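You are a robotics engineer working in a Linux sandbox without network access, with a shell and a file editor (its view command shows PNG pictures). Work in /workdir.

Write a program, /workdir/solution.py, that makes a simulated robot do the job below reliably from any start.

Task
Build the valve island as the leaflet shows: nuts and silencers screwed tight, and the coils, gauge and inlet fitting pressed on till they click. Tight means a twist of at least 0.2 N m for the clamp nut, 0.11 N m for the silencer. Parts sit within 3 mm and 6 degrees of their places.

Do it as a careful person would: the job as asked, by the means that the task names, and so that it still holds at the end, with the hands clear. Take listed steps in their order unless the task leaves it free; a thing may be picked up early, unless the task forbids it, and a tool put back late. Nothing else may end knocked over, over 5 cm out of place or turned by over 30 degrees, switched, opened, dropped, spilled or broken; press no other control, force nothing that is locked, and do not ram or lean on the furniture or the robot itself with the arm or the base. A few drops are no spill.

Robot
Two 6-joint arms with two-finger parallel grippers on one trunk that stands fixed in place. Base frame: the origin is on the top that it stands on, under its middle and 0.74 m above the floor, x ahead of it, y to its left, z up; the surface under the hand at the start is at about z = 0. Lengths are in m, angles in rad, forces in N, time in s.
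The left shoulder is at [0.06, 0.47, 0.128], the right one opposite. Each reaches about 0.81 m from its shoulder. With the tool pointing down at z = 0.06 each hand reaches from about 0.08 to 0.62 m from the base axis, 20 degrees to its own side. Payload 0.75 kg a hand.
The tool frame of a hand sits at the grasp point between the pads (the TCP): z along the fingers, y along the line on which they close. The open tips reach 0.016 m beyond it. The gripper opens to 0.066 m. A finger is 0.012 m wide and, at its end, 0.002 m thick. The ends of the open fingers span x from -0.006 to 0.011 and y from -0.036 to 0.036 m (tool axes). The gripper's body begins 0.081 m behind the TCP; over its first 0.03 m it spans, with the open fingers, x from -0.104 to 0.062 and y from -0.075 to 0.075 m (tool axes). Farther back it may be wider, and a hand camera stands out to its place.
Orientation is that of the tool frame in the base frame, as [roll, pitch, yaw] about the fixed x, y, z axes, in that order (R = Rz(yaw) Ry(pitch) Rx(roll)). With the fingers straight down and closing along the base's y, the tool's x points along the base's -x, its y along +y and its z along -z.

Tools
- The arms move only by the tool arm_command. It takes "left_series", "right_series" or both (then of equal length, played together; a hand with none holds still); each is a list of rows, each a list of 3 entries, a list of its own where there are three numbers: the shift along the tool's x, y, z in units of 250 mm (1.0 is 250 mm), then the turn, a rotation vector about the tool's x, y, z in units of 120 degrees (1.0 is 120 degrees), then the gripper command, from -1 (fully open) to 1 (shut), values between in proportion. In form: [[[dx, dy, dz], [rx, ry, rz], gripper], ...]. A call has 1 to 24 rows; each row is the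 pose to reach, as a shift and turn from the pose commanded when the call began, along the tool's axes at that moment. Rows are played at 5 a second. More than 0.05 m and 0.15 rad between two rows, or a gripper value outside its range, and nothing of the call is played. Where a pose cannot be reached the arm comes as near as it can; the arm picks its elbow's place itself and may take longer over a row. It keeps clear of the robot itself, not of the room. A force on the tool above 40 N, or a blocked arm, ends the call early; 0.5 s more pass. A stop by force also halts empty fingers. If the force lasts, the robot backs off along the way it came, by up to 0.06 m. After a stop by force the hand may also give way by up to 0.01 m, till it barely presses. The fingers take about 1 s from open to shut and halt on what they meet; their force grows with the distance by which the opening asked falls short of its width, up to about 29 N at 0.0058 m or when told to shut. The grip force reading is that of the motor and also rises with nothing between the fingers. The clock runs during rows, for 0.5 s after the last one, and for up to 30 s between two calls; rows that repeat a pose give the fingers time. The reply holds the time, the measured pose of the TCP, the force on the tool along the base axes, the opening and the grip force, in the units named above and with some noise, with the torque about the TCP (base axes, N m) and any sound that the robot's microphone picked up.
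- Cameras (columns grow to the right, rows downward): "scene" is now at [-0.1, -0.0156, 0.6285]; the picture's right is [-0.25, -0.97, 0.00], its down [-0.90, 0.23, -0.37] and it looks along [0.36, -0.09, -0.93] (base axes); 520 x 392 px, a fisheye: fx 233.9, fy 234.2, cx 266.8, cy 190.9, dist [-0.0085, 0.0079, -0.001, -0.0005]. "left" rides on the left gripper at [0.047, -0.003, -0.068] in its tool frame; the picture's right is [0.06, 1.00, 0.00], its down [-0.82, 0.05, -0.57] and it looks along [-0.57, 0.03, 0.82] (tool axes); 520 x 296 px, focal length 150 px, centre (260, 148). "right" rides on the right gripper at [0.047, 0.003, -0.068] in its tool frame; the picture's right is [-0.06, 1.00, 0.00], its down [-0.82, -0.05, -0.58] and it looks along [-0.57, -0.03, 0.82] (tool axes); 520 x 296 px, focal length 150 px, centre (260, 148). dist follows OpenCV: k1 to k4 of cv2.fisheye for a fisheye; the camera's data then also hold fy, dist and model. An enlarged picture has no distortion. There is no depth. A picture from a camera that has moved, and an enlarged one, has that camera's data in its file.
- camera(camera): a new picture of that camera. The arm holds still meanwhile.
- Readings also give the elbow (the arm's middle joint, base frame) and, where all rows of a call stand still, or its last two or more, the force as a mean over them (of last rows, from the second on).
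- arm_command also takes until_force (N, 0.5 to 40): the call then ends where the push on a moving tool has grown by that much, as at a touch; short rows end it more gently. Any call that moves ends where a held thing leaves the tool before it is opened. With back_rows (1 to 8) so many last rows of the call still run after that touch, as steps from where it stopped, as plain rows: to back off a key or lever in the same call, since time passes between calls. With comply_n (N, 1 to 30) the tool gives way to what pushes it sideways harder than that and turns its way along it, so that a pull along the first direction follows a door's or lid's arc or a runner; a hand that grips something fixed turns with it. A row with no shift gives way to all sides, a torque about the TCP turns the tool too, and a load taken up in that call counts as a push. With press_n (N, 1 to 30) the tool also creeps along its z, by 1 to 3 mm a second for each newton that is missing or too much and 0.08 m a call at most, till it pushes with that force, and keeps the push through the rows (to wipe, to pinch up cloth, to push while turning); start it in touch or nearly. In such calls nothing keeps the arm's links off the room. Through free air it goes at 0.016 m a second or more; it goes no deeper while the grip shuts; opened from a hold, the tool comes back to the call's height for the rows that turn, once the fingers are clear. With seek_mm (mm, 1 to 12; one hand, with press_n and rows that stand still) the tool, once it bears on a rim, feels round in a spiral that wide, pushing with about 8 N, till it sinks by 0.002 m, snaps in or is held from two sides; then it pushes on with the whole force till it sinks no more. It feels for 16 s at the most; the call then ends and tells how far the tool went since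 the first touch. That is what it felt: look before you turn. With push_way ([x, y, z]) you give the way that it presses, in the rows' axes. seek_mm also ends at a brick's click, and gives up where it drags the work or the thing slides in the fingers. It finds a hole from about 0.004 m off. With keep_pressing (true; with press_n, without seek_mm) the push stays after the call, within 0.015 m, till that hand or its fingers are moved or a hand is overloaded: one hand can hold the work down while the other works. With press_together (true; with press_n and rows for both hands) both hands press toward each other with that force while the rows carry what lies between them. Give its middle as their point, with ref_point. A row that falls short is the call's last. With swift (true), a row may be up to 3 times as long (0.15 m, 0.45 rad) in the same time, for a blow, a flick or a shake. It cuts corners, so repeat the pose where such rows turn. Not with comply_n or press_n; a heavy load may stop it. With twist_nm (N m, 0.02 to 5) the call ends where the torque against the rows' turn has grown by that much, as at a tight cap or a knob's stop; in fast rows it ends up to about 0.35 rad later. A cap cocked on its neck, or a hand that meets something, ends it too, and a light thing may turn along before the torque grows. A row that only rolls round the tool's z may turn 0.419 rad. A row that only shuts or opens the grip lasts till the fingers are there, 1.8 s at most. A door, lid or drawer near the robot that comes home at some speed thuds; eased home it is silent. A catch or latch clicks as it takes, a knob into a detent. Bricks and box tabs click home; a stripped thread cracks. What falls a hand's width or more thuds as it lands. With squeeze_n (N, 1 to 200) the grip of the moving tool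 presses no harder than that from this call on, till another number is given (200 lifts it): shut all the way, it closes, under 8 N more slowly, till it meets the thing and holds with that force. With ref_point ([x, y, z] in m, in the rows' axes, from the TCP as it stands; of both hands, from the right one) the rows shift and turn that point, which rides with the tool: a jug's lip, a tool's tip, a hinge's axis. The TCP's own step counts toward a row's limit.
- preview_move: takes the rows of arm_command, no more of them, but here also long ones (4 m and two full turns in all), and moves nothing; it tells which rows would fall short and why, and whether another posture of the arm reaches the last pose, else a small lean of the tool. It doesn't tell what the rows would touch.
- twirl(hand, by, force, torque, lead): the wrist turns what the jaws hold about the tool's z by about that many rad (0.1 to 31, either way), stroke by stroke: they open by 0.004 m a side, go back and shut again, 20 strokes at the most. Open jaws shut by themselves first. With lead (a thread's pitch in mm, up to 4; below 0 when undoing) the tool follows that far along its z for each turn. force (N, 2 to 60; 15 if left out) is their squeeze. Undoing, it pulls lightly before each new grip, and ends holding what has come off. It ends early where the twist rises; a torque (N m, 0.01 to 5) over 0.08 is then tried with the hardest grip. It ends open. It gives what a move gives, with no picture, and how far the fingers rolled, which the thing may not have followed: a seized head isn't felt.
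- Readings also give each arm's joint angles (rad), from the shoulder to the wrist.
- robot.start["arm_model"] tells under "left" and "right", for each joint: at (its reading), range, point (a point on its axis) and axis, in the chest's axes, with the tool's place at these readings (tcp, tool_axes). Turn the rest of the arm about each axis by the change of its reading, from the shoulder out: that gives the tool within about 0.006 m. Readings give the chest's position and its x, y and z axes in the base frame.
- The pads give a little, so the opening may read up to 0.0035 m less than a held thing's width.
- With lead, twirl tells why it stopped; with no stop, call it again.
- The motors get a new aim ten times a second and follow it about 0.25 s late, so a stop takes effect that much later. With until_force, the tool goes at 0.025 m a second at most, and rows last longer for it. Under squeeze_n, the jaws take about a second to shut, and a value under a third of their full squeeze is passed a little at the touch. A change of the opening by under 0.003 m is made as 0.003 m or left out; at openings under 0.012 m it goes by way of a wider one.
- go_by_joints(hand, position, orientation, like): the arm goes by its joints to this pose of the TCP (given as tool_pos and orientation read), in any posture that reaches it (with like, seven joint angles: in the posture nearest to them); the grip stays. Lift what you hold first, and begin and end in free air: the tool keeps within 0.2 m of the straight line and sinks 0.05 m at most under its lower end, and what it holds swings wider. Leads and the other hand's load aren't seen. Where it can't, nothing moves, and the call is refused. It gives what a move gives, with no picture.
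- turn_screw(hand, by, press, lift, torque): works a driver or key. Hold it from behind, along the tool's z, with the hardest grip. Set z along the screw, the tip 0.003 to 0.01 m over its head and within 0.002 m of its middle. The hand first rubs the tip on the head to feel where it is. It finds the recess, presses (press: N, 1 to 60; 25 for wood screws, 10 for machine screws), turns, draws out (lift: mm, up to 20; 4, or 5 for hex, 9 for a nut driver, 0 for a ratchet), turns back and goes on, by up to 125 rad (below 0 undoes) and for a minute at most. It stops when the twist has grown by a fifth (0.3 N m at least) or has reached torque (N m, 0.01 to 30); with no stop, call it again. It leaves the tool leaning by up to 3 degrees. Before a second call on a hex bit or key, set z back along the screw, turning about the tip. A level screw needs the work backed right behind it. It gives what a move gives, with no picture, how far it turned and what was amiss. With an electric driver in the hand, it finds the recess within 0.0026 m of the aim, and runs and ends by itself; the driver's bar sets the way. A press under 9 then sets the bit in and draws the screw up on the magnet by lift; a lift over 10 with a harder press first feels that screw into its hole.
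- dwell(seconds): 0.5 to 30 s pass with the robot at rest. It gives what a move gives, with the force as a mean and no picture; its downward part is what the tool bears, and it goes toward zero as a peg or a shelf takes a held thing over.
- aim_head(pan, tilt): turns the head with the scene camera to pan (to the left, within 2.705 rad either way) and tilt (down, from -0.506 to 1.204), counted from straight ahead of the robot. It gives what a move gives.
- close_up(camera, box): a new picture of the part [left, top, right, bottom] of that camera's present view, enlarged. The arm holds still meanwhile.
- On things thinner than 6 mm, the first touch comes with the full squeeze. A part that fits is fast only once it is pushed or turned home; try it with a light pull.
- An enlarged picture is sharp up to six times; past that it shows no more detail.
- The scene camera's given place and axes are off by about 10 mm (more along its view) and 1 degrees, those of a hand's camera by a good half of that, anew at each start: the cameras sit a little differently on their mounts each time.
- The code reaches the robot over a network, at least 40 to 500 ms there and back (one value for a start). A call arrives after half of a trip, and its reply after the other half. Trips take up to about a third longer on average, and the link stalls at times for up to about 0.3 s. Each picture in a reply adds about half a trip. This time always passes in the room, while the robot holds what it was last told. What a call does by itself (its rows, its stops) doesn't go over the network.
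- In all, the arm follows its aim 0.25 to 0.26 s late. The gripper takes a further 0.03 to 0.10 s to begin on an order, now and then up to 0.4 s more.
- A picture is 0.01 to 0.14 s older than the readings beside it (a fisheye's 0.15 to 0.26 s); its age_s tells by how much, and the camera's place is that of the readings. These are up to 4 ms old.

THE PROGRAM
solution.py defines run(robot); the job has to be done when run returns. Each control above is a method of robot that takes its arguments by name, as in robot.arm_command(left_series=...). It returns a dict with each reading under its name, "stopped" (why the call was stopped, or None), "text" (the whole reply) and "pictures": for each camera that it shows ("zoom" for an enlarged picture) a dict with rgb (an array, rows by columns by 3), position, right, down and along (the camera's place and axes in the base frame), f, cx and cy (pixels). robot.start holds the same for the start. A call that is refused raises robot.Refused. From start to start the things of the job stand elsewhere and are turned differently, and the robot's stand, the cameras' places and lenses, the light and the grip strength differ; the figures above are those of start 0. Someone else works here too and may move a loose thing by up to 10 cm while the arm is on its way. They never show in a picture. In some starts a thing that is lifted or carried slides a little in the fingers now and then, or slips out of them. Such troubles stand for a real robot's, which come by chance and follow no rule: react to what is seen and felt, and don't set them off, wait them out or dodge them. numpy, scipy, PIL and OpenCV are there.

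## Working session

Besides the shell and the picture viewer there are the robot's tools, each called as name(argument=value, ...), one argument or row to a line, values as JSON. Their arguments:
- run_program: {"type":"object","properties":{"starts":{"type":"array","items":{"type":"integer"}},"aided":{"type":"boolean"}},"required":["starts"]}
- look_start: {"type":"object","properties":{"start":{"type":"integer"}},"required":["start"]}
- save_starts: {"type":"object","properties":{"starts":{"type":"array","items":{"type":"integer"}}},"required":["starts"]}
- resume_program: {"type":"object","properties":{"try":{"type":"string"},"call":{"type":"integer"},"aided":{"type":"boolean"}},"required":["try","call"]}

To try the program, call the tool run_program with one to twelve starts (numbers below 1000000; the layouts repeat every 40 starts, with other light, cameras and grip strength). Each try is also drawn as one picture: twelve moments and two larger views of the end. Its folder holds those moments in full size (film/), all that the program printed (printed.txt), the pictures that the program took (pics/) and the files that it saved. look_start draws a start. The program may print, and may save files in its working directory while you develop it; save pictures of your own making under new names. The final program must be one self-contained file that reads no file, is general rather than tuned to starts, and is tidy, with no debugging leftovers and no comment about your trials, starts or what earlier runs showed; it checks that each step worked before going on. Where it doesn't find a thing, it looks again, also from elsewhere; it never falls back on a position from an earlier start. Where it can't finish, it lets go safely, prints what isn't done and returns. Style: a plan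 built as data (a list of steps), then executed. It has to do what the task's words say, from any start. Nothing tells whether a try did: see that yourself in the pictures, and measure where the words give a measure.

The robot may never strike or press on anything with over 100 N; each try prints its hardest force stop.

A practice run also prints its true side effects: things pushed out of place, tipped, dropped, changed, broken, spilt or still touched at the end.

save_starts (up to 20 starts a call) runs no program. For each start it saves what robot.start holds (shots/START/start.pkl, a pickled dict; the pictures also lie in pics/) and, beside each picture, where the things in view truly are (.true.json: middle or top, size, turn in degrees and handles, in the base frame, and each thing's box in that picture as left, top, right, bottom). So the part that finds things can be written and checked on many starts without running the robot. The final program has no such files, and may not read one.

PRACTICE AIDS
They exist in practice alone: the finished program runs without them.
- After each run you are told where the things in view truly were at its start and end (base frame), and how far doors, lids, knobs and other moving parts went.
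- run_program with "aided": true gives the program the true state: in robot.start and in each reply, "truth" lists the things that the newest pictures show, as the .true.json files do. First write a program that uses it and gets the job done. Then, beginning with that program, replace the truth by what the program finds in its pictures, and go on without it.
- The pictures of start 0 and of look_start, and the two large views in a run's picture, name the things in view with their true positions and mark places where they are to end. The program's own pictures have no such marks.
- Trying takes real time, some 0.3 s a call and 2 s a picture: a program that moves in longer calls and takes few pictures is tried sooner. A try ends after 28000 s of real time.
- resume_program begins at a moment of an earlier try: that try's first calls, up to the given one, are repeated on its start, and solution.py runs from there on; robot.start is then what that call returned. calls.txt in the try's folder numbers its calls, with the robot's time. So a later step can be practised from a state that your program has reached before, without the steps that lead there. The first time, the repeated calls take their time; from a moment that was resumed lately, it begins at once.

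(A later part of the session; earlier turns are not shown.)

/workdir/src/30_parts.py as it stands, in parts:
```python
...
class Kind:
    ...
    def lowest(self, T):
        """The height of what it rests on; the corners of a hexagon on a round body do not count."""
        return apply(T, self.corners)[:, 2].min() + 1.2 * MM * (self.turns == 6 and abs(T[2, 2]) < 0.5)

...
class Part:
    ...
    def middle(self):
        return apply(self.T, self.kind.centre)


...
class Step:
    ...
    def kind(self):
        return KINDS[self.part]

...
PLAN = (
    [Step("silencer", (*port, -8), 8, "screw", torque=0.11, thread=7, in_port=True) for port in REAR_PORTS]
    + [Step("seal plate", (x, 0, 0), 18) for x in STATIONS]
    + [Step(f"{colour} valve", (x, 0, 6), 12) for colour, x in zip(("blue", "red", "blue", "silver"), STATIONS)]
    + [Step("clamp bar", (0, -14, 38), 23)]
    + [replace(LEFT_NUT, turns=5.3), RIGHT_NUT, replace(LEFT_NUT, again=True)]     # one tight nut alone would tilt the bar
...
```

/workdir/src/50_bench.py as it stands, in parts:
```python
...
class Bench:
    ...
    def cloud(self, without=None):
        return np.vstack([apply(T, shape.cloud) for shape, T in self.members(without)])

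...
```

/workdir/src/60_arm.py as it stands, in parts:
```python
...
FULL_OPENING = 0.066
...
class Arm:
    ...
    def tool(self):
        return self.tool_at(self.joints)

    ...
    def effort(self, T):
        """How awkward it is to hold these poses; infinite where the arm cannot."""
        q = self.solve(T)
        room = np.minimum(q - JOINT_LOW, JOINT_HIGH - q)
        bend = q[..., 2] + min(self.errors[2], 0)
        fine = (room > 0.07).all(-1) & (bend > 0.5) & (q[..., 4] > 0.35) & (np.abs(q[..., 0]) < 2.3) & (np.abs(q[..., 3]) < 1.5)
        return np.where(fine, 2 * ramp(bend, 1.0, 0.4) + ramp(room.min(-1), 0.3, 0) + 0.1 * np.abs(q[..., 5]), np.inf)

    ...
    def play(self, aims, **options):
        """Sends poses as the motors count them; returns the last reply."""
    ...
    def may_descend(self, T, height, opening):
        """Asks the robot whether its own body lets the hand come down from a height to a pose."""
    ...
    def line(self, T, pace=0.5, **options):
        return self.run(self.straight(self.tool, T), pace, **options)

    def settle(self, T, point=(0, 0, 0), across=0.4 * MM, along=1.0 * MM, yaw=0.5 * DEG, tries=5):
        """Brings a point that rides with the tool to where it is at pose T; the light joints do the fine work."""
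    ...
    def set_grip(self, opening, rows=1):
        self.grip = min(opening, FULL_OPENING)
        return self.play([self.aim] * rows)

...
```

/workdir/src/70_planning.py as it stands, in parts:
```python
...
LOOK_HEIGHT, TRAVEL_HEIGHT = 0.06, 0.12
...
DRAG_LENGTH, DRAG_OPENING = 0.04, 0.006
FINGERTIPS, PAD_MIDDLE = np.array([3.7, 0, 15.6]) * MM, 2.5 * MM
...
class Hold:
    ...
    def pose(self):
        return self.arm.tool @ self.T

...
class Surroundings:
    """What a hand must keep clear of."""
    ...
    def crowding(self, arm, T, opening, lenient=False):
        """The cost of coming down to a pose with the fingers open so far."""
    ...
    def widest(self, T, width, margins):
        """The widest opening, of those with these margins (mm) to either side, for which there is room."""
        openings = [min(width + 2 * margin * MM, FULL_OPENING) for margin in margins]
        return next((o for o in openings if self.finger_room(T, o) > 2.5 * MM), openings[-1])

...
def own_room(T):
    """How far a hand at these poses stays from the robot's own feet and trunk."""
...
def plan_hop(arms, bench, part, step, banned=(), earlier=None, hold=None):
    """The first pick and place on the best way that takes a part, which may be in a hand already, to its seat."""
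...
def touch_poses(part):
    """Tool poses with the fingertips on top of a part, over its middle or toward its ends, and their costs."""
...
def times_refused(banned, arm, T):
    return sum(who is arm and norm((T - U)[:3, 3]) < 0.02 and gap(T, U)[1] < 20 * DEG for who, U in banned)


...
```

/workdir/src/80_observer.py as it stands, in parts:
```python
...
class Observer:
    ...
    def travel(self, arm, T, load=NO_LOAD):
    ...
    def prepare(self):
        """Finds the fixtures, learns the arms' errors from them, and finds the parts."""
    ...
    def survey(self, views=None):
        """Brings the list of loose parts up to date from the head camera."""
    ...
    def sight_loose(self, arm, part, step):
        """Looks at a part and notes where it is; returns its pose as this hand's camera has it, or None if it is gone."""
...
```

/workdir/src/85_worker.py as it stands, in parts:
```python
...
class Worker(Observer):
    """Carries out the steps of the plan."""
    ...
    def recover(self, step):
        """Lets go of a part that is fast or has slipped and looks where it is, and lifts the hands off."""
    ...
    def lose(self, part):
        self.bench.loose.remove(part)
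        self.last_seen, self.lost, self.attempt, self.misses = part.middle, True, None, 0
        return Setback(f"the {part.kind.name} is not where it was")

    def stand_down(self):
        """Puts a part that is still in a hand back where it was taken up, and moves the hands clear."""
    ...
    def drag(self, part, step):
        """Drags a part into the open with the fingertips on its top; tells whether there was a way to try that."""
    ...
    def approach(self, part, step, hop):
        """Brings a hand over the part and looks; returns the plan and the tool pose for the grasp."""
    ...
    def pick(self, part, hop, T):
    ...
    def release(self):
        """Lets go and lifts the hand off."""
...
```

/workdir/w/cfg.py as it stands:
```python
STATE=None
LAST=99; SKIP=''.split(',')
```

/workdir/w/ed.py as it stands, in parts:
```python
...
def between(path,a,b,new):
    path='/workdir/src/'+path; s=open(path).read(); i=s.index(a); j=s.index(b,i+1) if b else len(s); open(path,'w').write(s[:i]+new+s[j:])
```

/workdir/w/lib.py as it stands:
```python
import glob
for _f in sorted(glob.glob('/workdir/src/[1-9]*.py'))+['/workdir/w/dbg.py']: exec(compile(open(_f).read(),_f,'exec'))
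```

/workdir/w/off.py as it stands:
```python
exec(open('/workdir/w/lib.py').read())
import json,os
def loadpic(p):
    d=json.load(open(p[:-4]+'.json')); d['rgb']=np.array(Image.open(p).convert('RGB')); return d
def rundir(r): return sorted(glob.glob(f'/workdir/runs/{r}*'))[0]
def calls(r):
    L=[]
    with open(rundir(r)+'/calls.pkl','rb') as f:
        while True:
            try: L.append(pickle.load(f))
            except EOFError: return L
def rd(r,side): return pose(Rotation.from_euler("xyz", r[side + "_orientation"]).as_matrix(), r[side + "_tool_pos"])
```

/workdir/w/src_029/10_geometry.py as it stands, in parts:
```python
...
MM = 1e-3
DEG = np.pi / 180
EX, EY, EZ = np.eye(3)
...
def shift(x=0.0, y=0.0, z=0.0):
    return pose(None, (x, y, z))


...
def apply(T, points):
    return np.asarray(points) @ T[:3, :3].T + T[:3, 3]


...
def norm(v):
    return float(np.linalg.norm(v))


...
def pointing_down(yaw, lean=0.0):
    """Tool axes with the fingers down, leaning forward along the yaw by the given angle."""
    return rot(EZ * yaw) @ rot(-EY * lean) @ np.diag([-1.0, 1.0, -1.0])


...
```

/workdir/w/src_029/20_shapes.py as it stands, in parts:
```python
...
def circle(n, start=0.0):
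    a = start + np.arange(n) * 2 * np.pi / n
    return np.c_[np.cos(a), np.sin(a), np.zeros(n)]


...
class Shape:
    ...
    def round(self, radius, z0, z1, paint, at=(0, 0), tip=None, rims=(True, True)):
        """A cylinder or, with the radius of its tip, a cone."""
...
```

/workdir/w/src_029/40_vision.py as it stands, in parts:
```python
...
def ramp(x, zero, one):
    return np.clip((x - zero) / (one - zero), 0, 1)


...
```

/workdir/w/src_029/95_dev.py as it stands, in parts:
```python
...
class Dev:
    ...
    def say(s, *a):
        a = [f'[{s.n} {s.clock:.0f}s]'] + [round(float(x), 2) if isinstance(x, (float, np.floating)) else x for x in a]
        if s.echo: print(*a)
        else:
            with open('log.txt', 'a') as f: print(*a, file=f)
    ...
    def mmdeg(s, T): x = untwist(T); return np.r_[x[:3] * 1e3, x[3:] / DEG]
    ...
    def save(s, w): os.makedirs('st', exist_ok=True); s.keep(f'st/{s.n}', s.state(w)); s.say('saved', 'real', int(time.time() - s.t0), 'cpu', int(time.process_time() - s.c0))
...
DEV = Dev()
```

```bash
cd /workdir; cat > w/e42.py <<'E'
exec(open('/workdir/w/ed.py').read())
between('70_planning.py','def touch_poses(part):','def times_refused(','''def drag_holds(part):
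    """Tool poses, openings and costs for dragging a part: pinched as it lies, or with the fingertips on its top."""
    body, rows = apply(part.T, part.kind.cloud), []
    spread, floor = (body - part.middle) * (1, 1, 0), body[:, 2].min()
    length = np.linalg.eigh(spread.T @ spread)[1][:, -1]
    for share, yaw, lean in itertools.product((0, 0.55, -0.55), np.arange(24) * 15 * DEG, (0, 0.3, -0.3, 0.6, -0.6, 0.85, -0.85)):
        offset, R, cost = length * share * (spread @ length).max(), pointing_down(yaw, lean), 4 * abs(share) + lean ** 2
        tip = R @ (FINGERTIPS - EX * 5.2 * MM * np.sign(np.round(R[2, 0], 3)))
        top = np.r_[(part.middle + offset)[:2], body[np.linalg.norm(spread - offset, axis=1) < 5 * MM, 2].max(initial=0)]
        rows.append((pose(R, top + EZ * MM - tip), DRAG_OPENING, cost + 3))
        across = (spread - offset)[np.abs((spread - offset) @ np.cross(R[:, 1], EZ)) < 0.015] @ R[:, 1]
        if np.ptp(across) < 0.045:
            place = top + R[:, 1] * (across.min() + across.max()) / 2 - R @ (PAD_MIDDLE, 0, 0.011)
            place[2] = max(top[2] - 0.016, floor + 2 * MM) - tip[2]
            rows.append((pose(R, place), np.ptp(across) + 0.008, cost + 40 * np.ptp(across)))
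    return (np.array(column) for column in zip(*rows))


def plan_drag(arms, bench, part, banned):
    """An arm, the pose and opening with which it takes hold of a part, and a way along which it drags it into the open."""
    around, all_things, body = Surroundings(bench, part), Surroundings(bench), apply(part.T, part.kind.cloud[::3])
    (poses, openings, plain), options = drag_holds(part), []
    for way in DRAG_LENGTH * circle(24):
        room = [around.tree.query(body + way * share)[0].min() for share in (0, 0.15, 0.4, 0.7, 1)]
        ends = shift(*way) @ poses
        for arm in arms if min(room) > min(room[0], 4 * MM) - MM else []:
            costs = plain + 4 * ramp(room[-1], 0.035, 0) + 4 * ramp(own_room(ends), 0.06, 0)
            costs += arm.effort(np.array([poses, shift(z=LOOK_HEIGHT) @ poses, ends])).max(0)
            options += [(costs[k], arm, k, way) for k in np.flatnonzero(np.isfinite(costs))]

    @functools.cache
    def surcharge(arm, k):
        return all_things.crowding(arm, poses[k], openings[k]) + 5 * times_refused(banned, arm, poses[k])

    best, choice = np.inf, None
    for cost, arm, k, way in sorted(options, key=lambda option: option[0]):
        if cost < best and cost + surcharge(arm, k) < best - 0.5:
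            total = cost + surcharge(arm, k) + max(around.crowding(arm, shift(*(way * share)) @ poses[k], openings[k]) for share in (0.5, 1))
            if total < best:
                best, choice = total, (arm, poses[k], openings[k], way)
    DEV.say("drag", part.kind.name, best, choice and (choice[0].side, DEV.mmdeg(choice[1]), choice[2] / MM, choice[3] / MM))  #dev
    return choice


''')
between('85_worker.py','    def drag(self, part, step):','    def approach(','''    def drag(self, part, step):
        """Drags a part into the open; tells whether there was a way to try that."""
        on_bench = not part.fast and part.kind.lowest(part.T) < 0.025
        choice = plan_drag(self.arms, self.bench, part, self.banned) if on_bench else None
        if choice is None:
            return False
        (arm, T, opening, way), middle, self.misses = choice, part.middle, 0
        self.attempt, self.current, arm.grip = (arm, T), part, FULL_OPENING
        self.travel(arm, shift(z=LOOK_HEIGHT) @ T)
        seen = self.sight_loose(arm, part, step)
        if seen is None:
            raise self.lose(part)
        goal = shift(*(apply(seen, part.kind.centre) - middle)) @ T
        if norm(part.middle - middle) > 0.01:
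            self.attempt = None
        elif arm.may_descend(goal, 0.03, opening):
            if opening > DRAG_OPENING:
                opening = Surroundings(self.bench, part).widest(shift(*(part.middle - middle)) @ T, opening, (5, 3, 0))
            arm.set_grip(opening)
            arm.line(shift(z=0.02) @ goal, 0.3, hold=1)
            arm.settle(shift(z=0.02) @ goal, FINGERTIPS, across=MM, along=3 * MM, yaw=3 * DEG, tries=2)
            arm.line(goal, 0.15, hold=1, free=False)
            start = arm.tool
            if (self.pull if opening > DRAG_OPENING else self.wipe)(arm, way):
                part.T, self.attempt = shift(*(arm.tool - start)[:2, 3]) @ part.T, None
            DEV.say("dragged", (arm.tool - start)[:3, 3] / MM, arm.force, arm.opening / MM, self.attempt is None)  #dev
            arm.line(shift(z=0.04) @ arm.tool, 0.3, free=False)
        return True

    @staticmethod
    def pull(arm, way):
        """Shuts the fingers, moves them along the bench and opens them; tells whether they held something."""
        arm.set_grip(0.0)
        arm.line(shift(*(way + EZ * 2 * MM)) @ arm.tool, 0.15, hold=1, free=False)
        held = arm.opening > 4 * MM
        arm.set_grip(arm.opening + 0.012)
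        return held

    @staticmethod
    def wipe(arm, way):
        """Presses the fingertips on what is under them and moves them along the bench; tells whether they stayed on it."""
        height, aims = arm.tool[2, 3], [shift(*(way * share)) @ arm.aim for share in np.linspace(-0.5, 1.15, 24).clip(0)]
        arm.play(aims, press_n=8, push_way=(arm.tool[:3, :3].T @ -EZ).tolist())
        return arm.tool[2, 3] > height - 0.009

''')
E
python3 w/e42.py; cat > w/x13.py <<'E'


def run(robot):
  """Takes the awkward parts only and puts them down again."""
  try:
    w=Worker(robot); w.prepare(); DEV.save(w)
    def r(p): return np.hypot(p.middle[0]-.06,abs(p.middle[1])-.47)
    todo=sorted([p for p in w.bench.loose if r(p)<.15],key=r)
    if 'EXTRA' in globals(): todo+=[p for p in w.bench.loose if p.kind.name==EXTRA]
    for p in todo:
        step=next(s for s in PLAN if s.kind is p.kind); DEV.say("TRY",p.kind.name,r(p),DEV.mmdeg(p.T)); at=p.middle; w.banned=[]; w.misses=0
        for k in range(6):
            w.attempt=None
            try:
                if w.lost: w.lost=False; w.survey()
                p=min((q for q in w.bench.loose if q.kind is step.kind),key=lambda q:norm(q.middle-at))
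                try: hop=plan_hop(w.arms,w.bench,p,step,w.banned)
                except Setback:
                    DEV.say("DRAG",w.drag(p,step)); raise
                w.pick(p,*w.approach(p,step,hop)); DEV.say("PICKED",p.kind.name); w.release(); break
            except Setback as e: DEV.say("SETBACK",e); w.recover(step)
    w.stand_down(); DEV.say("END")
  except Exception: DEV.say("CRASH",traceback.format_exc()); print(traceback.format_exc())
E
echo "EXTRA='inlet fitting'" > w/cfg.py; ./build.sh dev w/cfg.py w/x13.py
```

```text
2864 solution.py
```

run_program(
  starts=[27,35,37,18,39,67],
  aided=true,
)

```text
start 27: the program ran to its end; ended at 322 s after 765 calls; force stops 0; side effects: none; picture: runs/032_start27/film.png
truly, at the start (base frame, m): clamp bar middle [0.49, -0.203, 0.005], turned -108.0 degrees; seal plate middle [0.28, 0.287, 0.017], turned -90.0 degrees; blue valve middle [0.122, 0.114, 0.028], turned 43.0 degrees; seal plate middle [0.28, 0.239, 0.017], turned -90.0 degrees; red valve middle [0.384, -0.221, 0.028], turned 154.0 degrees; seal plate middle [0.28, 0.191, 0.017], turned -90.0 degrees; blue valve middle [0.363, 0.261, 0.028], turned 91.0 degrees; seal plate middle [0.28, 0.143, 0.017], turned -90.0 degrees; silver valve middle [0.408, 0.338, 0.028], turned -149.0 degrees; solenoid coil middle [0.433, -0.355, 0.013], turned 7.0 degrees; solenoid coil middle [0.174, -0.522, 0.013], turned -163.0 degrees; solenoid coil middle [0.233, -0.041, 0.013], turned 71.0 degrees; solenoid coil middle [0.414, -0.45, 0.013], turned -116.0 degrees; clamp nut middle [0.561, 0.106, 0.008], turned -135.0 degrees; clamp nut middle [0.182, -0.055, 0.008], turned 79.0 degrees; silencer middle [0.423, -0.056, 0.009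], turned -85.0 degrees
truly, at the end (base frame, m): clamp bar middle [0.49, -0.203, 0.005], turned -108.0 degrees; seal plate middle [0.28, 0.287, 0.017], turned -90.0 degrees; blue valve middle [0.122, 0.114, 0.028], turned 43.0 degrees; seal plate middle [0.28, 0.239, 0.017], turned -90.0 degrees; red valve middle [0.384, -0.221, 0.028], turned 154.0 degrees; seal plate middle [0.28, 0.191, 0.017], turned -90.0 degrees; blue valve middle [0.363, 0.261, 0.028], turned 91.0 degrees; seal plate middle [0.28, 0.143, 0.017], turned -90.0 degrees; silver valve middle [0.408, 0.338, 0.028], turned -149.0 degrees; solenoid coil middle [0.433, -0.355, 0.013], turned 7.0 degrees; solenoid coil middle [0.212, -0.541, 0.013], turned -158.0 degrees; solenoid coil middle [0.233, -0.041, 0.013], turned 71.0 degrees; solenoid coil middle [0.414, -0.45, 0.013], turned -116.0 degrees; clamp nut middle [0.182, -0.055, 0.008], turned 79.0 degrees; silencer middle [0.423, -0.056, 0.009], turned -85.0 degrees; silencer middle [0.357, -0.112, 0.009], turned 143.0 degrees

start 35: the program ran to its end; ended at 441 s after 676 calls; force stops 0; side effects: none; picture: runs/032_start35/film.png
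truly, at the start (base frame, m): clamp bar middle [0.38, 0.091, 0.005], turned 174.0 degrees; seal plate middle [0.23, 0.287, 0.017], turned -90.0 degrees; blue valve middle [0.392, 0.031, 0.028], turned -80.0 degrees; seal plate middle [0.23, 0.239, 0.017], turned -90.0 degrees; red valve middle [0.336, 0.224, 0.028], turned -30.0 degrees; seal plate middle [0.23, 0.191, 0.017], turned -90.0 degrees; blue valve middle [0.071, 0.346, 0.028], turned -108.0 degrees; seal plate middle [0.23, 0.143, 0.017], turned -90.0 degrees; silver valve middle [0.043, 0.199, 0.028], turned -12.0 degrees; solenoid coil middle [0.4, -0.141, 0.013], turned 153.0 degrees; solenoid coil middle [0.413, -0.223, 0.013], turned 7.0 degrees; solenoid coil middle [0.305, -0.215, 0.013], turned 160.0 degrees; solenoid coil middle [0.184, -0.196, 0.013], turned 94.0 degrees; clamp nut middle [0.155, 0.028, 0.008], turned -15.0 degrees; clamp nut middle [0.117, -0.151, 0.008], turned -71.0 degrees; silencer middle [0.344, -0.089, 0.009], turned -46.0 degrees
truly, at the end (base frame, m): clamp bar middle [0.38, 0.091, 0.005], turned 174.0 degrees; seal plate middle [0.23, 0.287, 0.017], turned -90.0 degrees; blue valve middle [0.392, 0.031, 0.028], turned -80.0 degrees; seal plate middle [0.23, 0.239, 0.017], turned -90.0 degrees; red valve middle [0.336, 0.224, 0.028], turned -30.0 degrees; seal plate middle [0.23, 0.191, 0.017], turned -90.0 degrees; blue valve middle [0.072, 0.349, 0.028], turned -108.0 degrees; seal plate middle [0.23, 0.143, 0.017], turned -90.0 degrees; silver valve middle [0.043, 0.199, 0.028], turned -12.0 degrees; solenoid coil middle [0.4, -0.141, 0.013], turned 153.0 degrees; solenoid coil middle [0.413, -0.223, 0.013], turned 7.0 degrees; solenoid coil middle [0.305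, -0.215, 0.013], turned 160.0 degrees; solenoid coil middle [0.184, -0.196, 0.013], turned 94.0 degrees; clamp nut middle [0.155, 0.028, 0.008], turned -15.0 degrees; clamp nut middle [0.117, -0.151, 0.008], turned -71.0 degrees; silencer middle [0.344, -0.089, 0.009], turned -46.0 degrees

start 37: the program ran to its end; ended at 157 s after 95 calls; force stops 0; side effects: none; picture: runs/032_start37/film.png
truly, at the start (base frame, m): clamp bar middle [0.376, -0.243, 0.005], turned 90.0 degrees; seal plate middle [0.23, 0.237, 0.017], turned -90.0 degrees; blue valve middle [0.108, 0.271, 0.028], turned -122.0 degrees; seal plate middle [0.23, 0.189, 0.017], turned -90.0 degrees; red valve middle [0.387, -0.094, 0.028], turned -91.0 degrees; seal plate middle [0.23, 0.141, 0.017], turned -90.0 degrees; blue valve middle [0.505, 0.169, 0.028], turned -149.0 degrees; seal plate middle [0.23, 0.093, 0.017], turned -90.0 degrees; silver valve middle [0.358, 0.228, 0.028], turned -38.0 degrees; solenoid coil middle [0.153, -0.015, 0.013], turned -109.0 degrees; solenoid coil middle [0.155, -0.555, 0.013], turned -55.0 degrees; solenoid coil middle [0.334, -0.359, 0.013], turned 0.0 degrees; solenoid coil middle [0.409, -0.469, 0.013], turned 59.0 degrees; clamp nut middle [0.313, -0.209, 0.008], turned -9.0 degrees; clamp nut middle [0.179, -0.27, 0.008], turned -154.0 degrees; silencer middle [0.19, -0.199, 0.009], turned 13.0 degrees
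truly, at the end (base frame, m): clamp bar middle [0.376, -0.243, 0.005], turned 90.0 degrees; seal plate middle [0.23, 0.237, 0.017], turned -90.0 degrees; blue valve middle [0.108, 0.271, 0.028], turned -122.0 degrees; seal plate middle [0.23, 0.189, 0.017], turned -90.0 degrees; red valve middle [0.387, -0.094, 0.028], turned -91.0 degrees; seal plate middle [0.23, 0.141, 0.017], turned -90.0 degrees; blue valve middle [0.505, 0.169, 0.028], turned -149.0 degrees; seal plate middle [0.23, 0.093, 0.017], turned -90.0 degrees; silver valve middle [0.358, 0.228, 0.028], turned -38.0 degrees; solenoid coil middle [0.153, -0.015, 0.013], turned -109.0 degrees; solenoid coil middle [0.155, -0.555, 0.013], turned -55.0 degrees; solenoid coil middle [0.334, -0.359, 0.013], turned 0.0 degrees; solenoid coil middle [0.409, -0.469, 0.013], turned 59.0 degrees; clamp nut middle [0.313, -0.209, 0.008], turned -9.0 degrees; clamp nut middle [0.179, -0.27, 0.008], turned -154.0 degrees; silencer middle [0.19, -0.199, 0.009], turned 13.0 degrees

start 18: the program ran to its end; ended at 155 s after 100 calls; force stops 0; side effects: none; picture: runs/032_start18/film.png
truly, at the start (base frame, m): clamp bar middle [0.162, 0.163, 0.005], turned -127.0 degrees; seal plate middle [0.28, 0.437, 0.017], turned -90.0 degrees; blue valve middle [0.178, 0.377, 0.028], turned 142.0 degrees; seal plate middle [0.28, 0.389, 0.017], turned -90.0 degrees; red valve middle [0.388, 0.044, 0.028], turned -127.0 degrees; seal plate middle [0.28, 0.341, 0.017], turned -90.0 degrees; blue valve middle [0.197, -0.007, 0.028], turned -11.0 degrees; seal plate middle [0.28, 0.293, 0.017], turned -90.0 degrees; silver valve middle [0.407, 0.247, 0.028], turned -135.0 degrees; solenoid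 coil middle [0.37, -0.034, 0.013], turned 100.0 degrees; solenoid coil middle [0.401, -0.08, 0.013], turned 72.0 degrees; solenoid coil middle [0.45, 0.075, 0.013], turned 168.0 degrees; solenoid coil middle [0.363, -0.126, 0.013], turned -6.0 degrees; clamp nut middle [0.373, 0.363, 0.008], turned 35.0 degrees; clamp nut middle [0.442, 0.126, 0.008], turned 88.0 degrees; silencer middle [0.352, -0.417, 0.009], turned -171.0 degrees
truly, at the end (base frame, m): clamp bar middle [0.162, 0.163, 0.005], turned -127.0 degrees; seal plate middle [0.28, 0.437, 0.017], turned -90.0 degrees; blue valve middle [0.178, 0.377, 0.028], turned 142.0 degrees; seal plate middle [0.28, 0.389, 0.017], turned -90.0 degrees; red valve middle [0.388, 0.044, 0.028], turned -127.0 degrees; seal plate middle [0.28, 0.341, 0.017], turned -90.0 degrees; blue valve middle [0.197, -0.007, 0.028], turned -11.0 degrees; seal plate middle [0.28, 0.293, 0.017], turned -90.0 degrees; silver valve middle [0.407, 0.247, 0.028], turned -135.0 degrees; solenoid coil middle [0.37, -0.034, 0.013], turned 100.0 degrees; solenoid coil middle [0.401, -0.08, 0.013], turned 72.0 degrees; solenoid coil middle [0.45, 0.075, 0.013], turned 168.0 degrees; solenoid coil middle [0.363, -0.126, 0.013], turned -6.0 degrees; clamp nut middle [0.373, 0.363, 0.008], turned 35.0 degrees; clamp nut middle [0.442, 0.126, 0.008], turned 88.0 degrees; silencer middle [0.352, -0.417, 0.009], turned -171.0 degrees

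start 39: the program ran to its end; ended at 181 s after 200 calls; force stops 0; side effects: none; picture: runs/032_start39/film.png
truly, at the start (base frame, m): clamp bar middle [0.368, 0.031, 0.005], turned -77.0 degrees; seal plate middle [0.28, 0.387, 0.017], turned -90.0 degrees; blue valve middle [0.482, 0.153, 0.028], turned 128.0 degrees; seal plate middle [0.28, 0.339, 0.017], turned -90.0 degrees; red valve middle [0.404, 0.335, 0.028], turned 14.0 degrees; seal plate middle [0.28, 0.291, 0.017], turned -90.0 degrees; blue valve middle [0.131, 0.343, 0.028], turned 39.0 degrees; seal plate middle [0.28, 0.243, 0.017], turned -90.0 degrees; silver valve middle [0.324, 0.488, 0.028], turned -22.0 degrees; solenoid coil middle [0.417, -0.334, 0.013], turned 176.0 degrees; solenoid coil middle [0.34, -0.213, 0.013], turned 102.0 degrees; solenoid coil middle [0.431, -0.26, 0.013], turned -152.0 degrees; solenoid coil middle [0.223, -0.426, 0.013], turned -172.0 degrees; clamp nut middle [0.199, -0.206, 0.008], turned 38.0 degrees; clamp nut middle [0.201, 0.077, 0.008], turned 85.0 degrees; silencer middle [0.49, -0.306, 0.009], turned -174.0 degrees
truly, at the end (base frame, m): clamp bar middle [0.368, 0.031, 0.005], turned -77.0 degrees; seal plate middle [0.28, 0.387, 0.017], turned -90.0 degrees; blue valve middle [0.482, 0.153, 0.028], turned 128.0 degrees; seal plate middle [0.28, 0.339, 0.017], turned -90.0 degrees; red valve middle [0.404, 0.335, 0.028], turned 14.0 degrees; seal plate middle [0.28, 0.291, 0.017], turned -90.0 degrees; blue valve middle [0.133, 0.344, 0.028], turned 39.0 degrees; seal plate middle [0.28, 0.243, 0.017], turned -90.0 degrees; silver valve middle [0.324, 0.488, 0.028], turned -22.0 degrees; solenoid coil middle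 [0.417, -0.334, 0.013], turned 176.0 degrees; solenoid coil middle [0.34, -0.213, 0.013], turned 102.0 degrees; solenoid coil middle [0.431, -0.26, 0.013], turned -152.0 degrees; solenoid coil middle [0.223, -0.426, 0.013], turned -172.0 degrees; clamp nut middle [0.199, -0.206, 0.008], turned 38.0 degrees; clamp nut middle [0.201, 0.077, 0.008], turned 85.0 degrees; silencer middle [0.49, -0.306, 0.009], turned -174.0 degrees

start 67: the program ran to its end; ended at 330 s after 1473 calls; force stops 0; side effects: none; picture: runs/032_start67/film.png
truly, at the start (base frame, m): clamp bar middle [0.49, -0.203, 0.005], turned -108.0 degrees; seal plate middle [0.28, 0.287, 0.017], turned -90.0 degrees; blue valve middle [0.122, 0.114, 0.028], turned 43.0 degrees; seal plate middle [0.28, 0.239, 0.017], turned -90.0 degrees; red valve middle [0.384, -0.221, 0.028], turned 154.0 degrees; seal plate middle [0.28, 0.191, 0.017], turned -90.0 degrees; blue valve middle [0.363, 0.261, 0.028], turned 91.0 degrees; seal plate middle [0.28, 0.143, 0.017], turned -90.0 degrees; silver valve middle [0.408, 0.338, 0.028], turned -149.0 degrees; solenoid coil middle [0.433, -0.355, 0.013], turned 7.0 degrees; solenoid coil middle [0.174, -0.522, 0.013], turned -163.0 degrees; solenoid coil middle [0.233, -0.041, 0.013], turned 71.0 degrees; solenoid coil middle [0.414, -0.45, 0.013], turned -116.0 degrees; clamp nut middle [0.561, 0.106, 0.008], turned -135.0 degrees; clamp nut middle [0.182, -0.055, 0.008], turned 79.0 degrees; silencer middle [0.423, -0.056, 0.009], turned -85.0 degrees
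truly, at the end (base frame, m): clamp bar middle [0.49, -0.203, 0.005], turned -108.0 degrees; seal plate middle [0.28, 0.287, 0.017], turned -90.0 degrees; blue valve middle [0.122, 0.114, 0.028], turned 43.0 degrees; seal plate middle [0.28, 0.239, 0.017], turned -90.0 degrees; red valve middle [0.384, -0.221, 0.028], turned 154.0 degrees; seal plate middle [0.28, 0.191, 0.017], turned -90.0 degrees; blue valve middle [0.363, 0.261, 0.028], turned 91.0 degrees; seal plate middle [0.28, 0.143, 0.017], turned -90.0 degrees; silver valve middle [0.408, 0.338, 0.028], turned -149.0 degrees; solenoid coil middle [0.433, -0.355, 0.013], turned 7.0 degrees; solenoid coil middle [0.174, -0.522, 0.013], turned -163.0 degrees; solenoid coil middle [0.233, -0.041, 0.013], turned 71.0 degrees; solenoid coil middle [0.414, -0.45, 0.013], turned -116.0 degrees; clamp nut middle [0.561, 0.106, 0.008], turned -135.0 degrees; clamp nut middle [0.182, -0.055, 0.008], turned 79.0 degrees; silencer middle [0.423, -0.056, 0.009], turned -85.0 degrees
```

```bash
cd /workdir; for s in 27 67 35 37 18 39; do echo "== $s"; sed -n '/TRY/,$p' runs/032_start$s/log.txt | cut -c1-215 | sed 's/hand out of reach, approached as far as the arm can//; s/the arm would meet the robot.s body/BODY/' | head -34; done
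```

```text
== 27
[39 96s] TRY coil 0.12 [ 171.74 -515.37    0.14    0.36   -0.41   17.42]
[182 96s] drag coil 6.71 ('right', array([ 179.65, -517.6 ,   23.7 ,  -19.03, -144.56,   -5.89]), np.float64(38.97614089227733), array([ 38.64, -10.35,   0.  ]))
[184 138s] part coil 0.82 [-1.   -6.92  2.71] low 2.73
[188 143s]    > arm_command {} right : row 2 (row 2: BODY; short by 0.004 m and 0.017 rad)
[189 144s]    > arm_command {} right : row 1 (row 1: BODY; short by 0.003 m and 0.0 rad)
[190 145s]    > arm_command {} right : row 1 (row 1: BODY; short by 0.005 m and 0.017 rad)
[193 150s] dragged [35.95 -9.92 -0.49] [-4.1  0.6 -0.3] 12.0 False
[194 152s] DRAG True
[194 152s] SETBACK no hand can bring the coil to its place
[457 154s] drag coil 9.36 ('right', array([ 179.88, -522.38,   27.88, -171.96,    0.  ,   53.19]), np.float64(35.90666359614091), array([ 38.64, -10.35,   0.  ]))
[459 210s]    > arm_command {} right : row 3 (row 3: BODY; short by 0.005 m and 0.0 rad)
[460 211s]    > arm_command {} right : row 1 (row 1: BODY; short by 0.005 m and 0.017 rad)
[461 212s]    > arm_command {} right : row 1 (row 1: BODY; short by 0.003 m and 0.017 rad)
[462 212s]    > arm_command {} right : row 1 (row 1: BODY; short by 0.004 m and 0.017 rad)
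[463 212s] part coil 0.89 [-0.12 -0.5   0.2 ] low 0.07
[464 212s] DRAG True
[464 212s] SETBACK no hand can bring the coil to its place
[653 215s] drag coil 6.76 ('right', array([ 175.43, -525.7 ,   25.48,  -42.26, -157.71,   -6.39]), np.float64(39.53213710968544), array([ 34.64, -20.  ,   0.  ]))
[656 256s] part coil 0.88 [-0.39  0.09  2.32] low 2.5
[663 268s] dragged [ 35.16 -19.37   2.8 ] [-2.2  1.4  0. ] 43.2 True
[664 270s] DRAG True
[664 270s] SETBACK no hand can bring the coil to its place
[711 272s] hop coil right cost 10.43 legs 2 slant 30.0 checked 57 [ 205.36 -542.21    0.07   -0.22   -0.17   16.69] -> [ 140. -120.   -0.    0.    0.   90.]
[713 284s] part coil 0.86 [2.17 0.29 2.59] low 2.62
[737 284s] hop coil right cost 10.43 legs 2 slant 30.0 checked 32 [ 207.51 -541.9     0.03   -0.11   -0.06   21.12] -> [ 140. -120.   -0.    0.    0.   90.]
[739 294s] at grasp [-0.55  0.22 -1.55  0.22 -0.2  -0.27] [ 0.7 -0.1  2.7]
[740 295s] gripped 22.1 22.5 32.8
[740 295s] PICKED coil
[742 299s] TRY inlet fitting 0.33 [ 376.91 -499.56    7.6   -81.25   73.09  -97.89]
[749 299s] hop inlet fitting right cost 12.48 legs 2 slant 60.0 checked 27 [ 376.91 -499.56    7.6   -81.25   73.09  -97.89] -> [ 190.   -130.     -0.     -0.     -0.   -113.89]
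[751 305s] part inlet fitting 0.68 [ 1.83 -8.34 -0.11] low -0.14
[758 305s] hop inlet fitting right cost 12.22 legs 2 slant 60.0 checked 25 [ 378.76 -507.84    7.42  -85.71   69.71 -102.46] -> [ 190.   -130.     -0.     -0.     -0.   -119.84]
[761 314s] at grasp [ 0.36 -0.74 -1.08  0.04  0.28 -0.22] [ 1.2 -0.2  7.6]
[762 315s] gripped 15.1 14.0 33.4
== 67
[39 94s] TRY coil 0.12 [ 171.99 -514.83    0.16    0.54   -0.28   17.83]
[182 94s] drag coil 6.53 ('right', array([ 179.94, -517.1 ,   23.73,  -19.03, -144.56,   -5.89]), np.float64(39.07142596815097), array([ 38.64, -10.35,   0.  ]))
[185 129s] part coil 0.85 [-2.3  -7.9   2.32] low 2.34
[189 134s]    > arm_command {} right : row 2 (row 2: BODY; short by 0.003 m and 0.017 rad)
[190 134s]    > arm_command {} right : row 1 (row 1: BODY; short by 0.003 m and 0.017 rad)
[191 135s]    > arm_command {} right : row 1 (row 1: BODY; short by 0.005 m and 0.017 rad)
[194 141s] dragged [36.93 -9.77 -0.34] [-0.3  1.   1.2] 12.0 False
[195 143s] DRAG True
[195 143s] SETBACK no hand can bring the coil to its place
[447 145s] drag coil inf None
[447 145s] DRAG False
[447 145s] SETBACK no hand can bring the coil to its place
[698 145s] drag coil inf None
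[698 145s] DRAG False
[698 145s] SETBACK no hand can bring the coil to its place
[949 145s] drag coil inf None
[949 145s] DRAG False
[949 145s] SETBACK no hand can bring the coil to its place
[1200 145s] drag coil inf None
[1200 145s] DRAG False
[1200 145s] SETBACK no hand can bring the coil to its place
[1451 145s] drag coil inf None
[1451 145s] DRAG False
[1451 145s] SETBACK no hand can bring the coil to its place
[1451 145s] TRY inlet fitting 0.33 [ 375.84 -498.01    7.65  -81.19   72.88  -96.9 ]
[1458 145s] hop inlet fitting right cost 12.49 legs 2 slant 60.0 checked 27 [ 375.84 -498.01    7.65  -81.19   72.88  -96.9 ] -> [ 190.   -130.     -0.     -0.     -0.   -113.31]
[1461 314s] part inlet fitting 0.75 [  2.02 -10.2   -0.02] low -0.05
[1465 314s] hop inlet fitting right cost 12.26 legs 2 slant 60.0 checked 23 [ 377.95 -507.92    7.51  -86.29   69.77 -102.61] -> [  90.   -100.     -0.      0.      0.     59.72]
[1468 321s] at grasp [-0.36  0.37 -1.72 -0.12 -0.02  0.07] [-2.2 -0.7  7.4]
[1469 322s] at grasp [-0.28  0.46 -1.78 -0.01 -0.08 -0.03] [ 5.8 -0.9  2.5]
[1470 323s] gripped 13.8 14.0 33.5
[1470 323s] PICKED inlet fitting
[1473 330s] END
== 35
[39 102s] TRY blue valve 0.12 [  73.4   348.85    0.4     1.45    1.25 -107.06]
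[158 102s] drag blue valve 9.18 ('left', array([  89.07,  340.36,   71.77, -100.86, -131.44,  -15.24]), np.float64(6.0), array([ 10.35, -38.64,   0.  ]))
[161 163s] part blue valve 0.94 [ 0.37 -1.37 -1.85] low -1.79
[167 177s] dragged [ 10.79 -38.75 -15.13] [-1.5  3.7  0.1] 6.5 False
[168 179s] DRAG True
[168 179s] SETBACK no hand can bring the blue valve to its place
[203 182s] hop blue valve left cost 15.32 legs 2 slant 30.0 checked 146 [  73.48  347.03    0.32    0.22    0.8  -107.51] -> [110. -10.  -0.   0.   0. -60.]
[204 198s]    > arm_command {} stopped in row 15 (left hand): the arm was blocked (arm near the robot's body)
[204 198s] SETBACK the left arm was stopped: stopped in row 15 (left hand): the arm was blocked (arm near the robot's body); the commanded pose is now the measured one
[346 200s] drag blue valve 8.66 ('left', array([  91.44,  331.58,   67.67,  -83.23, -108.47,  -37.67]), np.float64(6.0), array([ 10.35, -38.64,   0.  ]))
[348 250s] part blue valve 0.93 [ 0.9   0.11 -1.84] low -1.67
[353 263s] dragged [ 10.   -39.67 -23.03] [-1.5  4.   1.8] 6.1 False
[354 265s] DRAG True
[354 265s] SETBACK no hand can bring the blue valve to its place
[381 268s] hop blue valve left cost 15.47 legs 2 slant 30.0 checked 130 [  74.37  346.73    0.15   -0.39    0.02 -108.06] -> [160. -90.  -0.   0.   0. -30.]
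[383 284s]    > arm_command {} left : row 2 (row 2: BODY; short by 0.006 m and 0.0 rad)
[384 285s]    > arm_command {} left : row 1 (row 1: BODY; short by 0.005 m and 0.017 rad)
[385 286s]    > arm_command {} left : row 1 (row 1: BODY; short by 0.005 m and 0.017 rad)
[386 287s]    > arm_command {} left : row 1 (row 1: BODY; short by 0.005 m and 0.017 rad)
[387 287s] part blue valve 0.94 [0.37 1.17 0.8 ] low 0.9
[409 287s] SETBACK no hand can bring the blue valve to its place
[535 298s] drag blue valve 9.72 ('left', array([  89.81,  335.62,   69.76, -107.68, -107.68,  -33.31]), np.float64(6.0), array([ -0., -40.,   0.]))
[537 345s] part blue valve 0.94 [-0.4  -0.67  0.15] low -0.17
[543 359s] dragged [  0.49 -39.8  -14.57] [-0.4  4.8  0.5] 6.8 False
[544 361s] DRAG True
[544 361s] SETBACK no hand can bring the blue valve to its place
[593 364s] hop blue valve left cost 17.03 legs 2 slant 30.0 checked 183 [  74.21  347.52    0.37   -0.22    0.78 -107.69] -> [120. -60.  -0.   0.   0.   0.]
[594 382s]    > arm_command {} stopped in row 8 (left hand): the arm was blocked (arm near the robot's body)
[594 382s] SETBACK the left arm was stopped: stopped in row 8 (left hand): the arm was blocked (arm near the robot's body); the commanded pose is now the measured one
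[595 385s] TRY inlet fitting 0.24 [ 310.23 -485.01    7.37  -92.92   -5.95   41.18]
[629 385s] hop inlet fitting right cost 14.25 legs 2 slant 60.0 checked 93 [ 310.23 -485.01    7.37  -92.92   -5.95   41.18] -> [ 90.  -70.   -0.    0.    0.  112.8]
[633 409s] part inlet fitting 0.72 [-3.35 -7.54  0.15] low 0.08
[634 409s] neighbours 1 0.83 766.89 [-1.35 -7.04  2.84] [0.22 1.55 0.04]
[669 409s] hop inlet fitting right cost 14.61 legs 2 slant 60.0 checked 92 [ 307.72 -485.84    7.55  -93.88    1.19   44.26] -> [ 90.   -70.    -0.     0.     0.   119.26]
== 37
[38 92s] TRY coil 0.1 [ 144.11 -433.79   11.74  -35.29   86.3    34.46]
[43 92s] drag coil inf None
[43 92s] DRAG False
[43 92s] SETBACK no hand can bring the coil to its place
[48 92s] drag coil inf None
[48 92s] DRAG False
[48 92s] SETBACK no hand can bring the coil to its place
[53 92s] drag coil inf None
[53 92s] DRAG False
[53 92s] SETBACK no hand can bring the coil to its place
[58 92s] drag coil inf None
[58 92s] DRAG False
[58 92s] SETBACK no hand can bring the coil to its place
[63 92s] drag coil inf None
[63 92s] DRAG False
[63 92s] SETBACK no hand can bring the coil to its place
[68 92s] drag coil inf None
[68 92s] DRAG False
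[68 92s] SETBACK no hand can bring the coil to its place
[68 92s] TRY inlet fitting 0.33 [ 393.3  -551.29    7.46  -94.69  -12.12   55.36]
[77 92s] hop inlet fitting right cost 12.4 legs 2 slant 60.0 checked 24 [ 393.3  -551.29    7.46  -94.69  -12.12   55.36] -> [  90.  -120.    -0.     0.     0.   -31.5]
[81 136s] part inlet fitting 0.81 [-1.   -8.7  -0.77] low -0.8
[87 136s] hop inlet fitting right cost 12.34 legs 2 slant 60.0 checked 18 [ 392.23 -560.05    7.18  -94.32   -9.35   57.77] -> [  90.   -120.     -0.      0.      0.    -28.52]
[90 144s] at grasp [ 0.61  0.47 -0.71 -0.17  0.1   0.15] [0.6 1.2 2.3]
[91 146s] gripped 15.1 14.0 33.4
[91 146s] PICKED inlet fitting
[95 157s] END
== 18
[39 103s] TRY inlet fitting 0.42 [ 284.68 -112.95    7.77  -84.81   86.88 -116.88]
[64 103s] hop inlet fitting right cost 25.33 legs 3 slant 90.0 checked 196 [ 284.68 -112.95    7.77  -84.81   86.88 -116.88] -> [ 140.   -156.6     7.36  -86.75  -28.24  -28.24]
[67 131s] part inlet fitting 0.81 [-3.52 -0.9   4.1 ] low 4.13
[68 131s] neighbours 3 0.68 824.21 [-1.46 -1.72  2.27] [-0.64 -0.12  0.07]
[93 131s] hop inlet fitting right cost 25.52 legs 3 slant 90.0 checked 186 [ 282.2  -112.72    7.51  -83.29   84.52 -115.26] -> [ 140.   -156.6     7.36  -87.08  -26.77  -26.77]
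[96 145s] at grasp [ 0.36  0.2  -0.36  0.02  0.01  0.03] [ 0.8 -0.2  3. ]
[97 147s] gripped 13.8 14.0 32.8
[97 147s] PICKED inlet fitting
[100 155s] END
== 39
[39 96s] TRY blue valve 0.15 [135.3  342.58   0.53   0.99  -0.84  38.67]
[76 96s] hop blue valve left cost 5.09 legs 1 slant 0.0 checked 80 [135.3  342.58   0.53   0.99  -0.84  38.67] -> [300.49  60.2   38.06  -0.    -0.   -90.01]
[79 123s] part blue valve 0.9 [-3.11  1.25 -1.36] low -1.03
[111 123s] hop blue valve left cost 10.69 legs 2 slant 15.0 checked 93 [131.93 343.44   0.19   0.37  -0.04  38.74] -> [ 90. 130.  -0.   0.   0.   0.]
[114 135s] at grasp [ 0.65  0.78 -0.05  0.06  0.46  0.05] [ 0.5 -0.2  1.4]
[115 137s] gripped 23.0 24.0 32.8
[115 137s] PICKED blue valve
[117 140s] TRY inlet fitting 0.61 [517.81 -58.24   7.9   -4.63 106.02 -87.92]
[163 140s] hop inlet fitting right cost 24.87 legs 3 slant 90.0 checked 226 [517.81 -58.24   7.9   -4.63 106.02 -87.92] -> [ 121.7  -104.38    7.36  -78.47   44.09   -1.05]
[168 160s] part inlet fitting 0.8 [ 3.86 -2.99 -0.29] low -0.24
[169 160s] neighbours 1 0.76 164.86 [ 4.69 -4.21 -0.7 ] [-0.6  -0.31  0.15]
[193 160s] hop inlet fitting right cost 24.9 legs 3 slant 90.0 checked 142 [517.25 -56.84   7.6   -2.58 105.09 -88.54] -> [ 121.7  -104.38    7.36  -78.04   44.83   -0.2 ]
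[196 171s] at grasp [-1.74 -0.07 -0.46  0.03 -0.06  0.03] [-0.5 -0.6  3.8]
[197 172s] gripped 13.7 14.0 33.2
[197 172s] PICKED inlet fitting
[200 181s] END
```

```bash
cd /workdir; python3 - <<'E'
exec(open('/workdir/w/off.py').read())
L=calls('032_start27')
for n in list(range(180,194))+list(range(653,664)):
    c,a,r=L[n-1]; keys=('clock', 'left_', 'right_', 'chest', 'head')
    ex=' | '.join(l for l in r['text'].split('\n') if l.strip() and not l.startswith(keys))
    s=a.get('right_series')
    print(n,c,len(s) if s else '',np.round(np.multiply(r.get('right_tool_pos',[0]),1e3),1),r.get('right_opening'),np.round(r.get('right_joint angles',[0]),2),ex[:330])
E
```

```text
180 preview_move 8 [0.] None [0] right hand would fall short: row 6, 7, 8 (row 6: the arm would meet the robot's body; short by 0.021 m and 0.017 rad; no clear posture reaches the last pose from here)
181 preview_move 8 [0.] None [0] right hand would fall short: row 7, 8 (row 7: the arm would meet the robot's body; short by 0.032 m and 0.0 rad; no clear posture reaches the last pose from here)
182 preview_move 8 [0.] None [0] every row is in reach
183 arm_command 13 [ 183.2 -520.6   81.5] 0.066 [-0.3  -0.16  0.    2.41 -0.06  1.5  -0.07] right joints allow a turn about the tool's z of: [0.175, 0.0]
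184 close_up  [0.] None [0] 3.81 times; it has an f, cx and cy of its own
185 preview_move 8 [0.] None [0] every row is in reach
186 arm_command 1 [ 183.  -520.6   81.2] 0.049 [-0.3  -0.16  0.    2.41 -0.06  1.49 -0.07] right joints allow a turn about the tool's z of: [0.175, 0.0]
187 arm_command 8 [ 184.4 -526.3   47. ] 0.049 [-0.32 -0.06  0.    2.45 -0.07  1.34 -0.09] right joints allow a turn about the tool's z of: [0.349, 0.0]
188 arm_command 5 [ 183.4 -526.2   46.8] 0.049 [-0.32 -0.06  0.    2.45 -0.07  1.34 -0.09] right hand out of reach, approached as far as the arm can: row 2 (row 2: the arm would meet the robot's body; short by 0.004 m and 0.017 rad) | right joints allow a turn about the tool's z of: [0.349, 0.0]
189 arm_command 4 [ 183.3 -526.2   46.7] 0.049 [-0.32 -0.06  0.    2.45 -0.07  1.34 -0.09] right hand out of reach, approached as far as the arm can: row 1 (row 1: the arm would meet the robot's body; short by 0.003 m and 0.0 rad) | right joints allow a turn about the tool's z of: [0.349, 0.0]
190 arm_command 6 [ 183.2 -526.2   46.7] 0.049 [-0.32 -0.06  0.    2.45 -0.07  1.34 -0.09] right hand out of reach, approached as far as the arm can: row 1 (row 1: the arm would meet the robot's body; short by 0.005 m and 0.017 rad) | right joints allow a turn about the tool's z of: [0.349, 0.0]
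191 arm_command 1 [ 182.8 -526.5   45.8] 0.0 [-0.33 -0.06  0.    2.46 -0.07  1.34 -0.09] right joints allow a turn about the tool's z of: [3.142, -2.967]
192 arm_command 11 [ 218.9 -535.6   45.9] 0.0 [-0.32  0.05  0.    2.32 -0.07  1.38 -0.09] right joints allow a turn about the tool's z of: [3.142, -2.967]
193 arm_command 1 [ 219.3 -535.4   46. ] 0.012 [-0.32  0.05  0.    2.32 -0.06  1.38 -0.09] right joints allow a turn about the tool's z of: [3.142, -2.967]
653 preview_move 8 [0.] None [0] right hand would fall short: row 7, 8 (row 7: the arm would meet the robot's body; short by 0.011 m and 0.0 rad; another posture of the arm reaches the last pose)
654 arm_command 24 [ 176.4 -527.8   92.9] 0.0658 [-0.45 -0.44  0.    2.5  -0.    1.39  0.02] right joints allow a turn about the tool's z of: [0.0, -0.175]
655 arm_command 3 [ 176.2 -527.7   83.9] 0.0658 [-0.45 -0.42  0.    2.52 -0.    1.35  0.02] right joints allow a turn about the tool's z of: [0.0, -0.175]
656 close_up  [0.] None [0] 3.56 times; it has an f, cx and cy of its own
657 preview_move 8 [0.] None [0] every row is in reach
658 arm_command 1 [ 176.2 -527.8   82.7] 0.0497 [-0.45 -0.42  0.    2.52 -0.    1.35  0.02] right joints allow a turn about the tool's z of: [0.0, 0.0]
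659 arm_command 8 [ 177.1 -528.6   47.8] 0.0497 [-0.45 -0.33  0.    2.6  -0.01  1.17  0.02] right joints allow a turn about the tool's z of: [0.0, -0.175]
660 arm_command 7 [ 177.5 -528.8   28.8] 0.0497 [-0.45 -0.27  0.    2.63 -0.01  1.07  0.01] right joints allow a turn about the tool's z of: [0.175, -0.175]
661 arm_command 1 [ 177.1 -528.4   27.9] 0.0312 [-0.45 -0.27  0.    2.63 -0.01  1.07  0.01] right joints allow a turn about the tool's z of: [0.0, -0.175]
662 arm_command 10 [ 213.  -547.2   31.4] 0.0312 [-0.46 -0.15  0.    2.5  -0.01  1.08  0.  ] right joints allow a turn about the tool's z of: [2.967, -2.967]
663 arm_command 1 [ 213.  -547.5   31.4] 0.0432 [-0.46 -0.15  0.    2.5  -0.01  1.08  0.  ] right joints allow a turn about the tool's z of: [2.967, -2.967]
```

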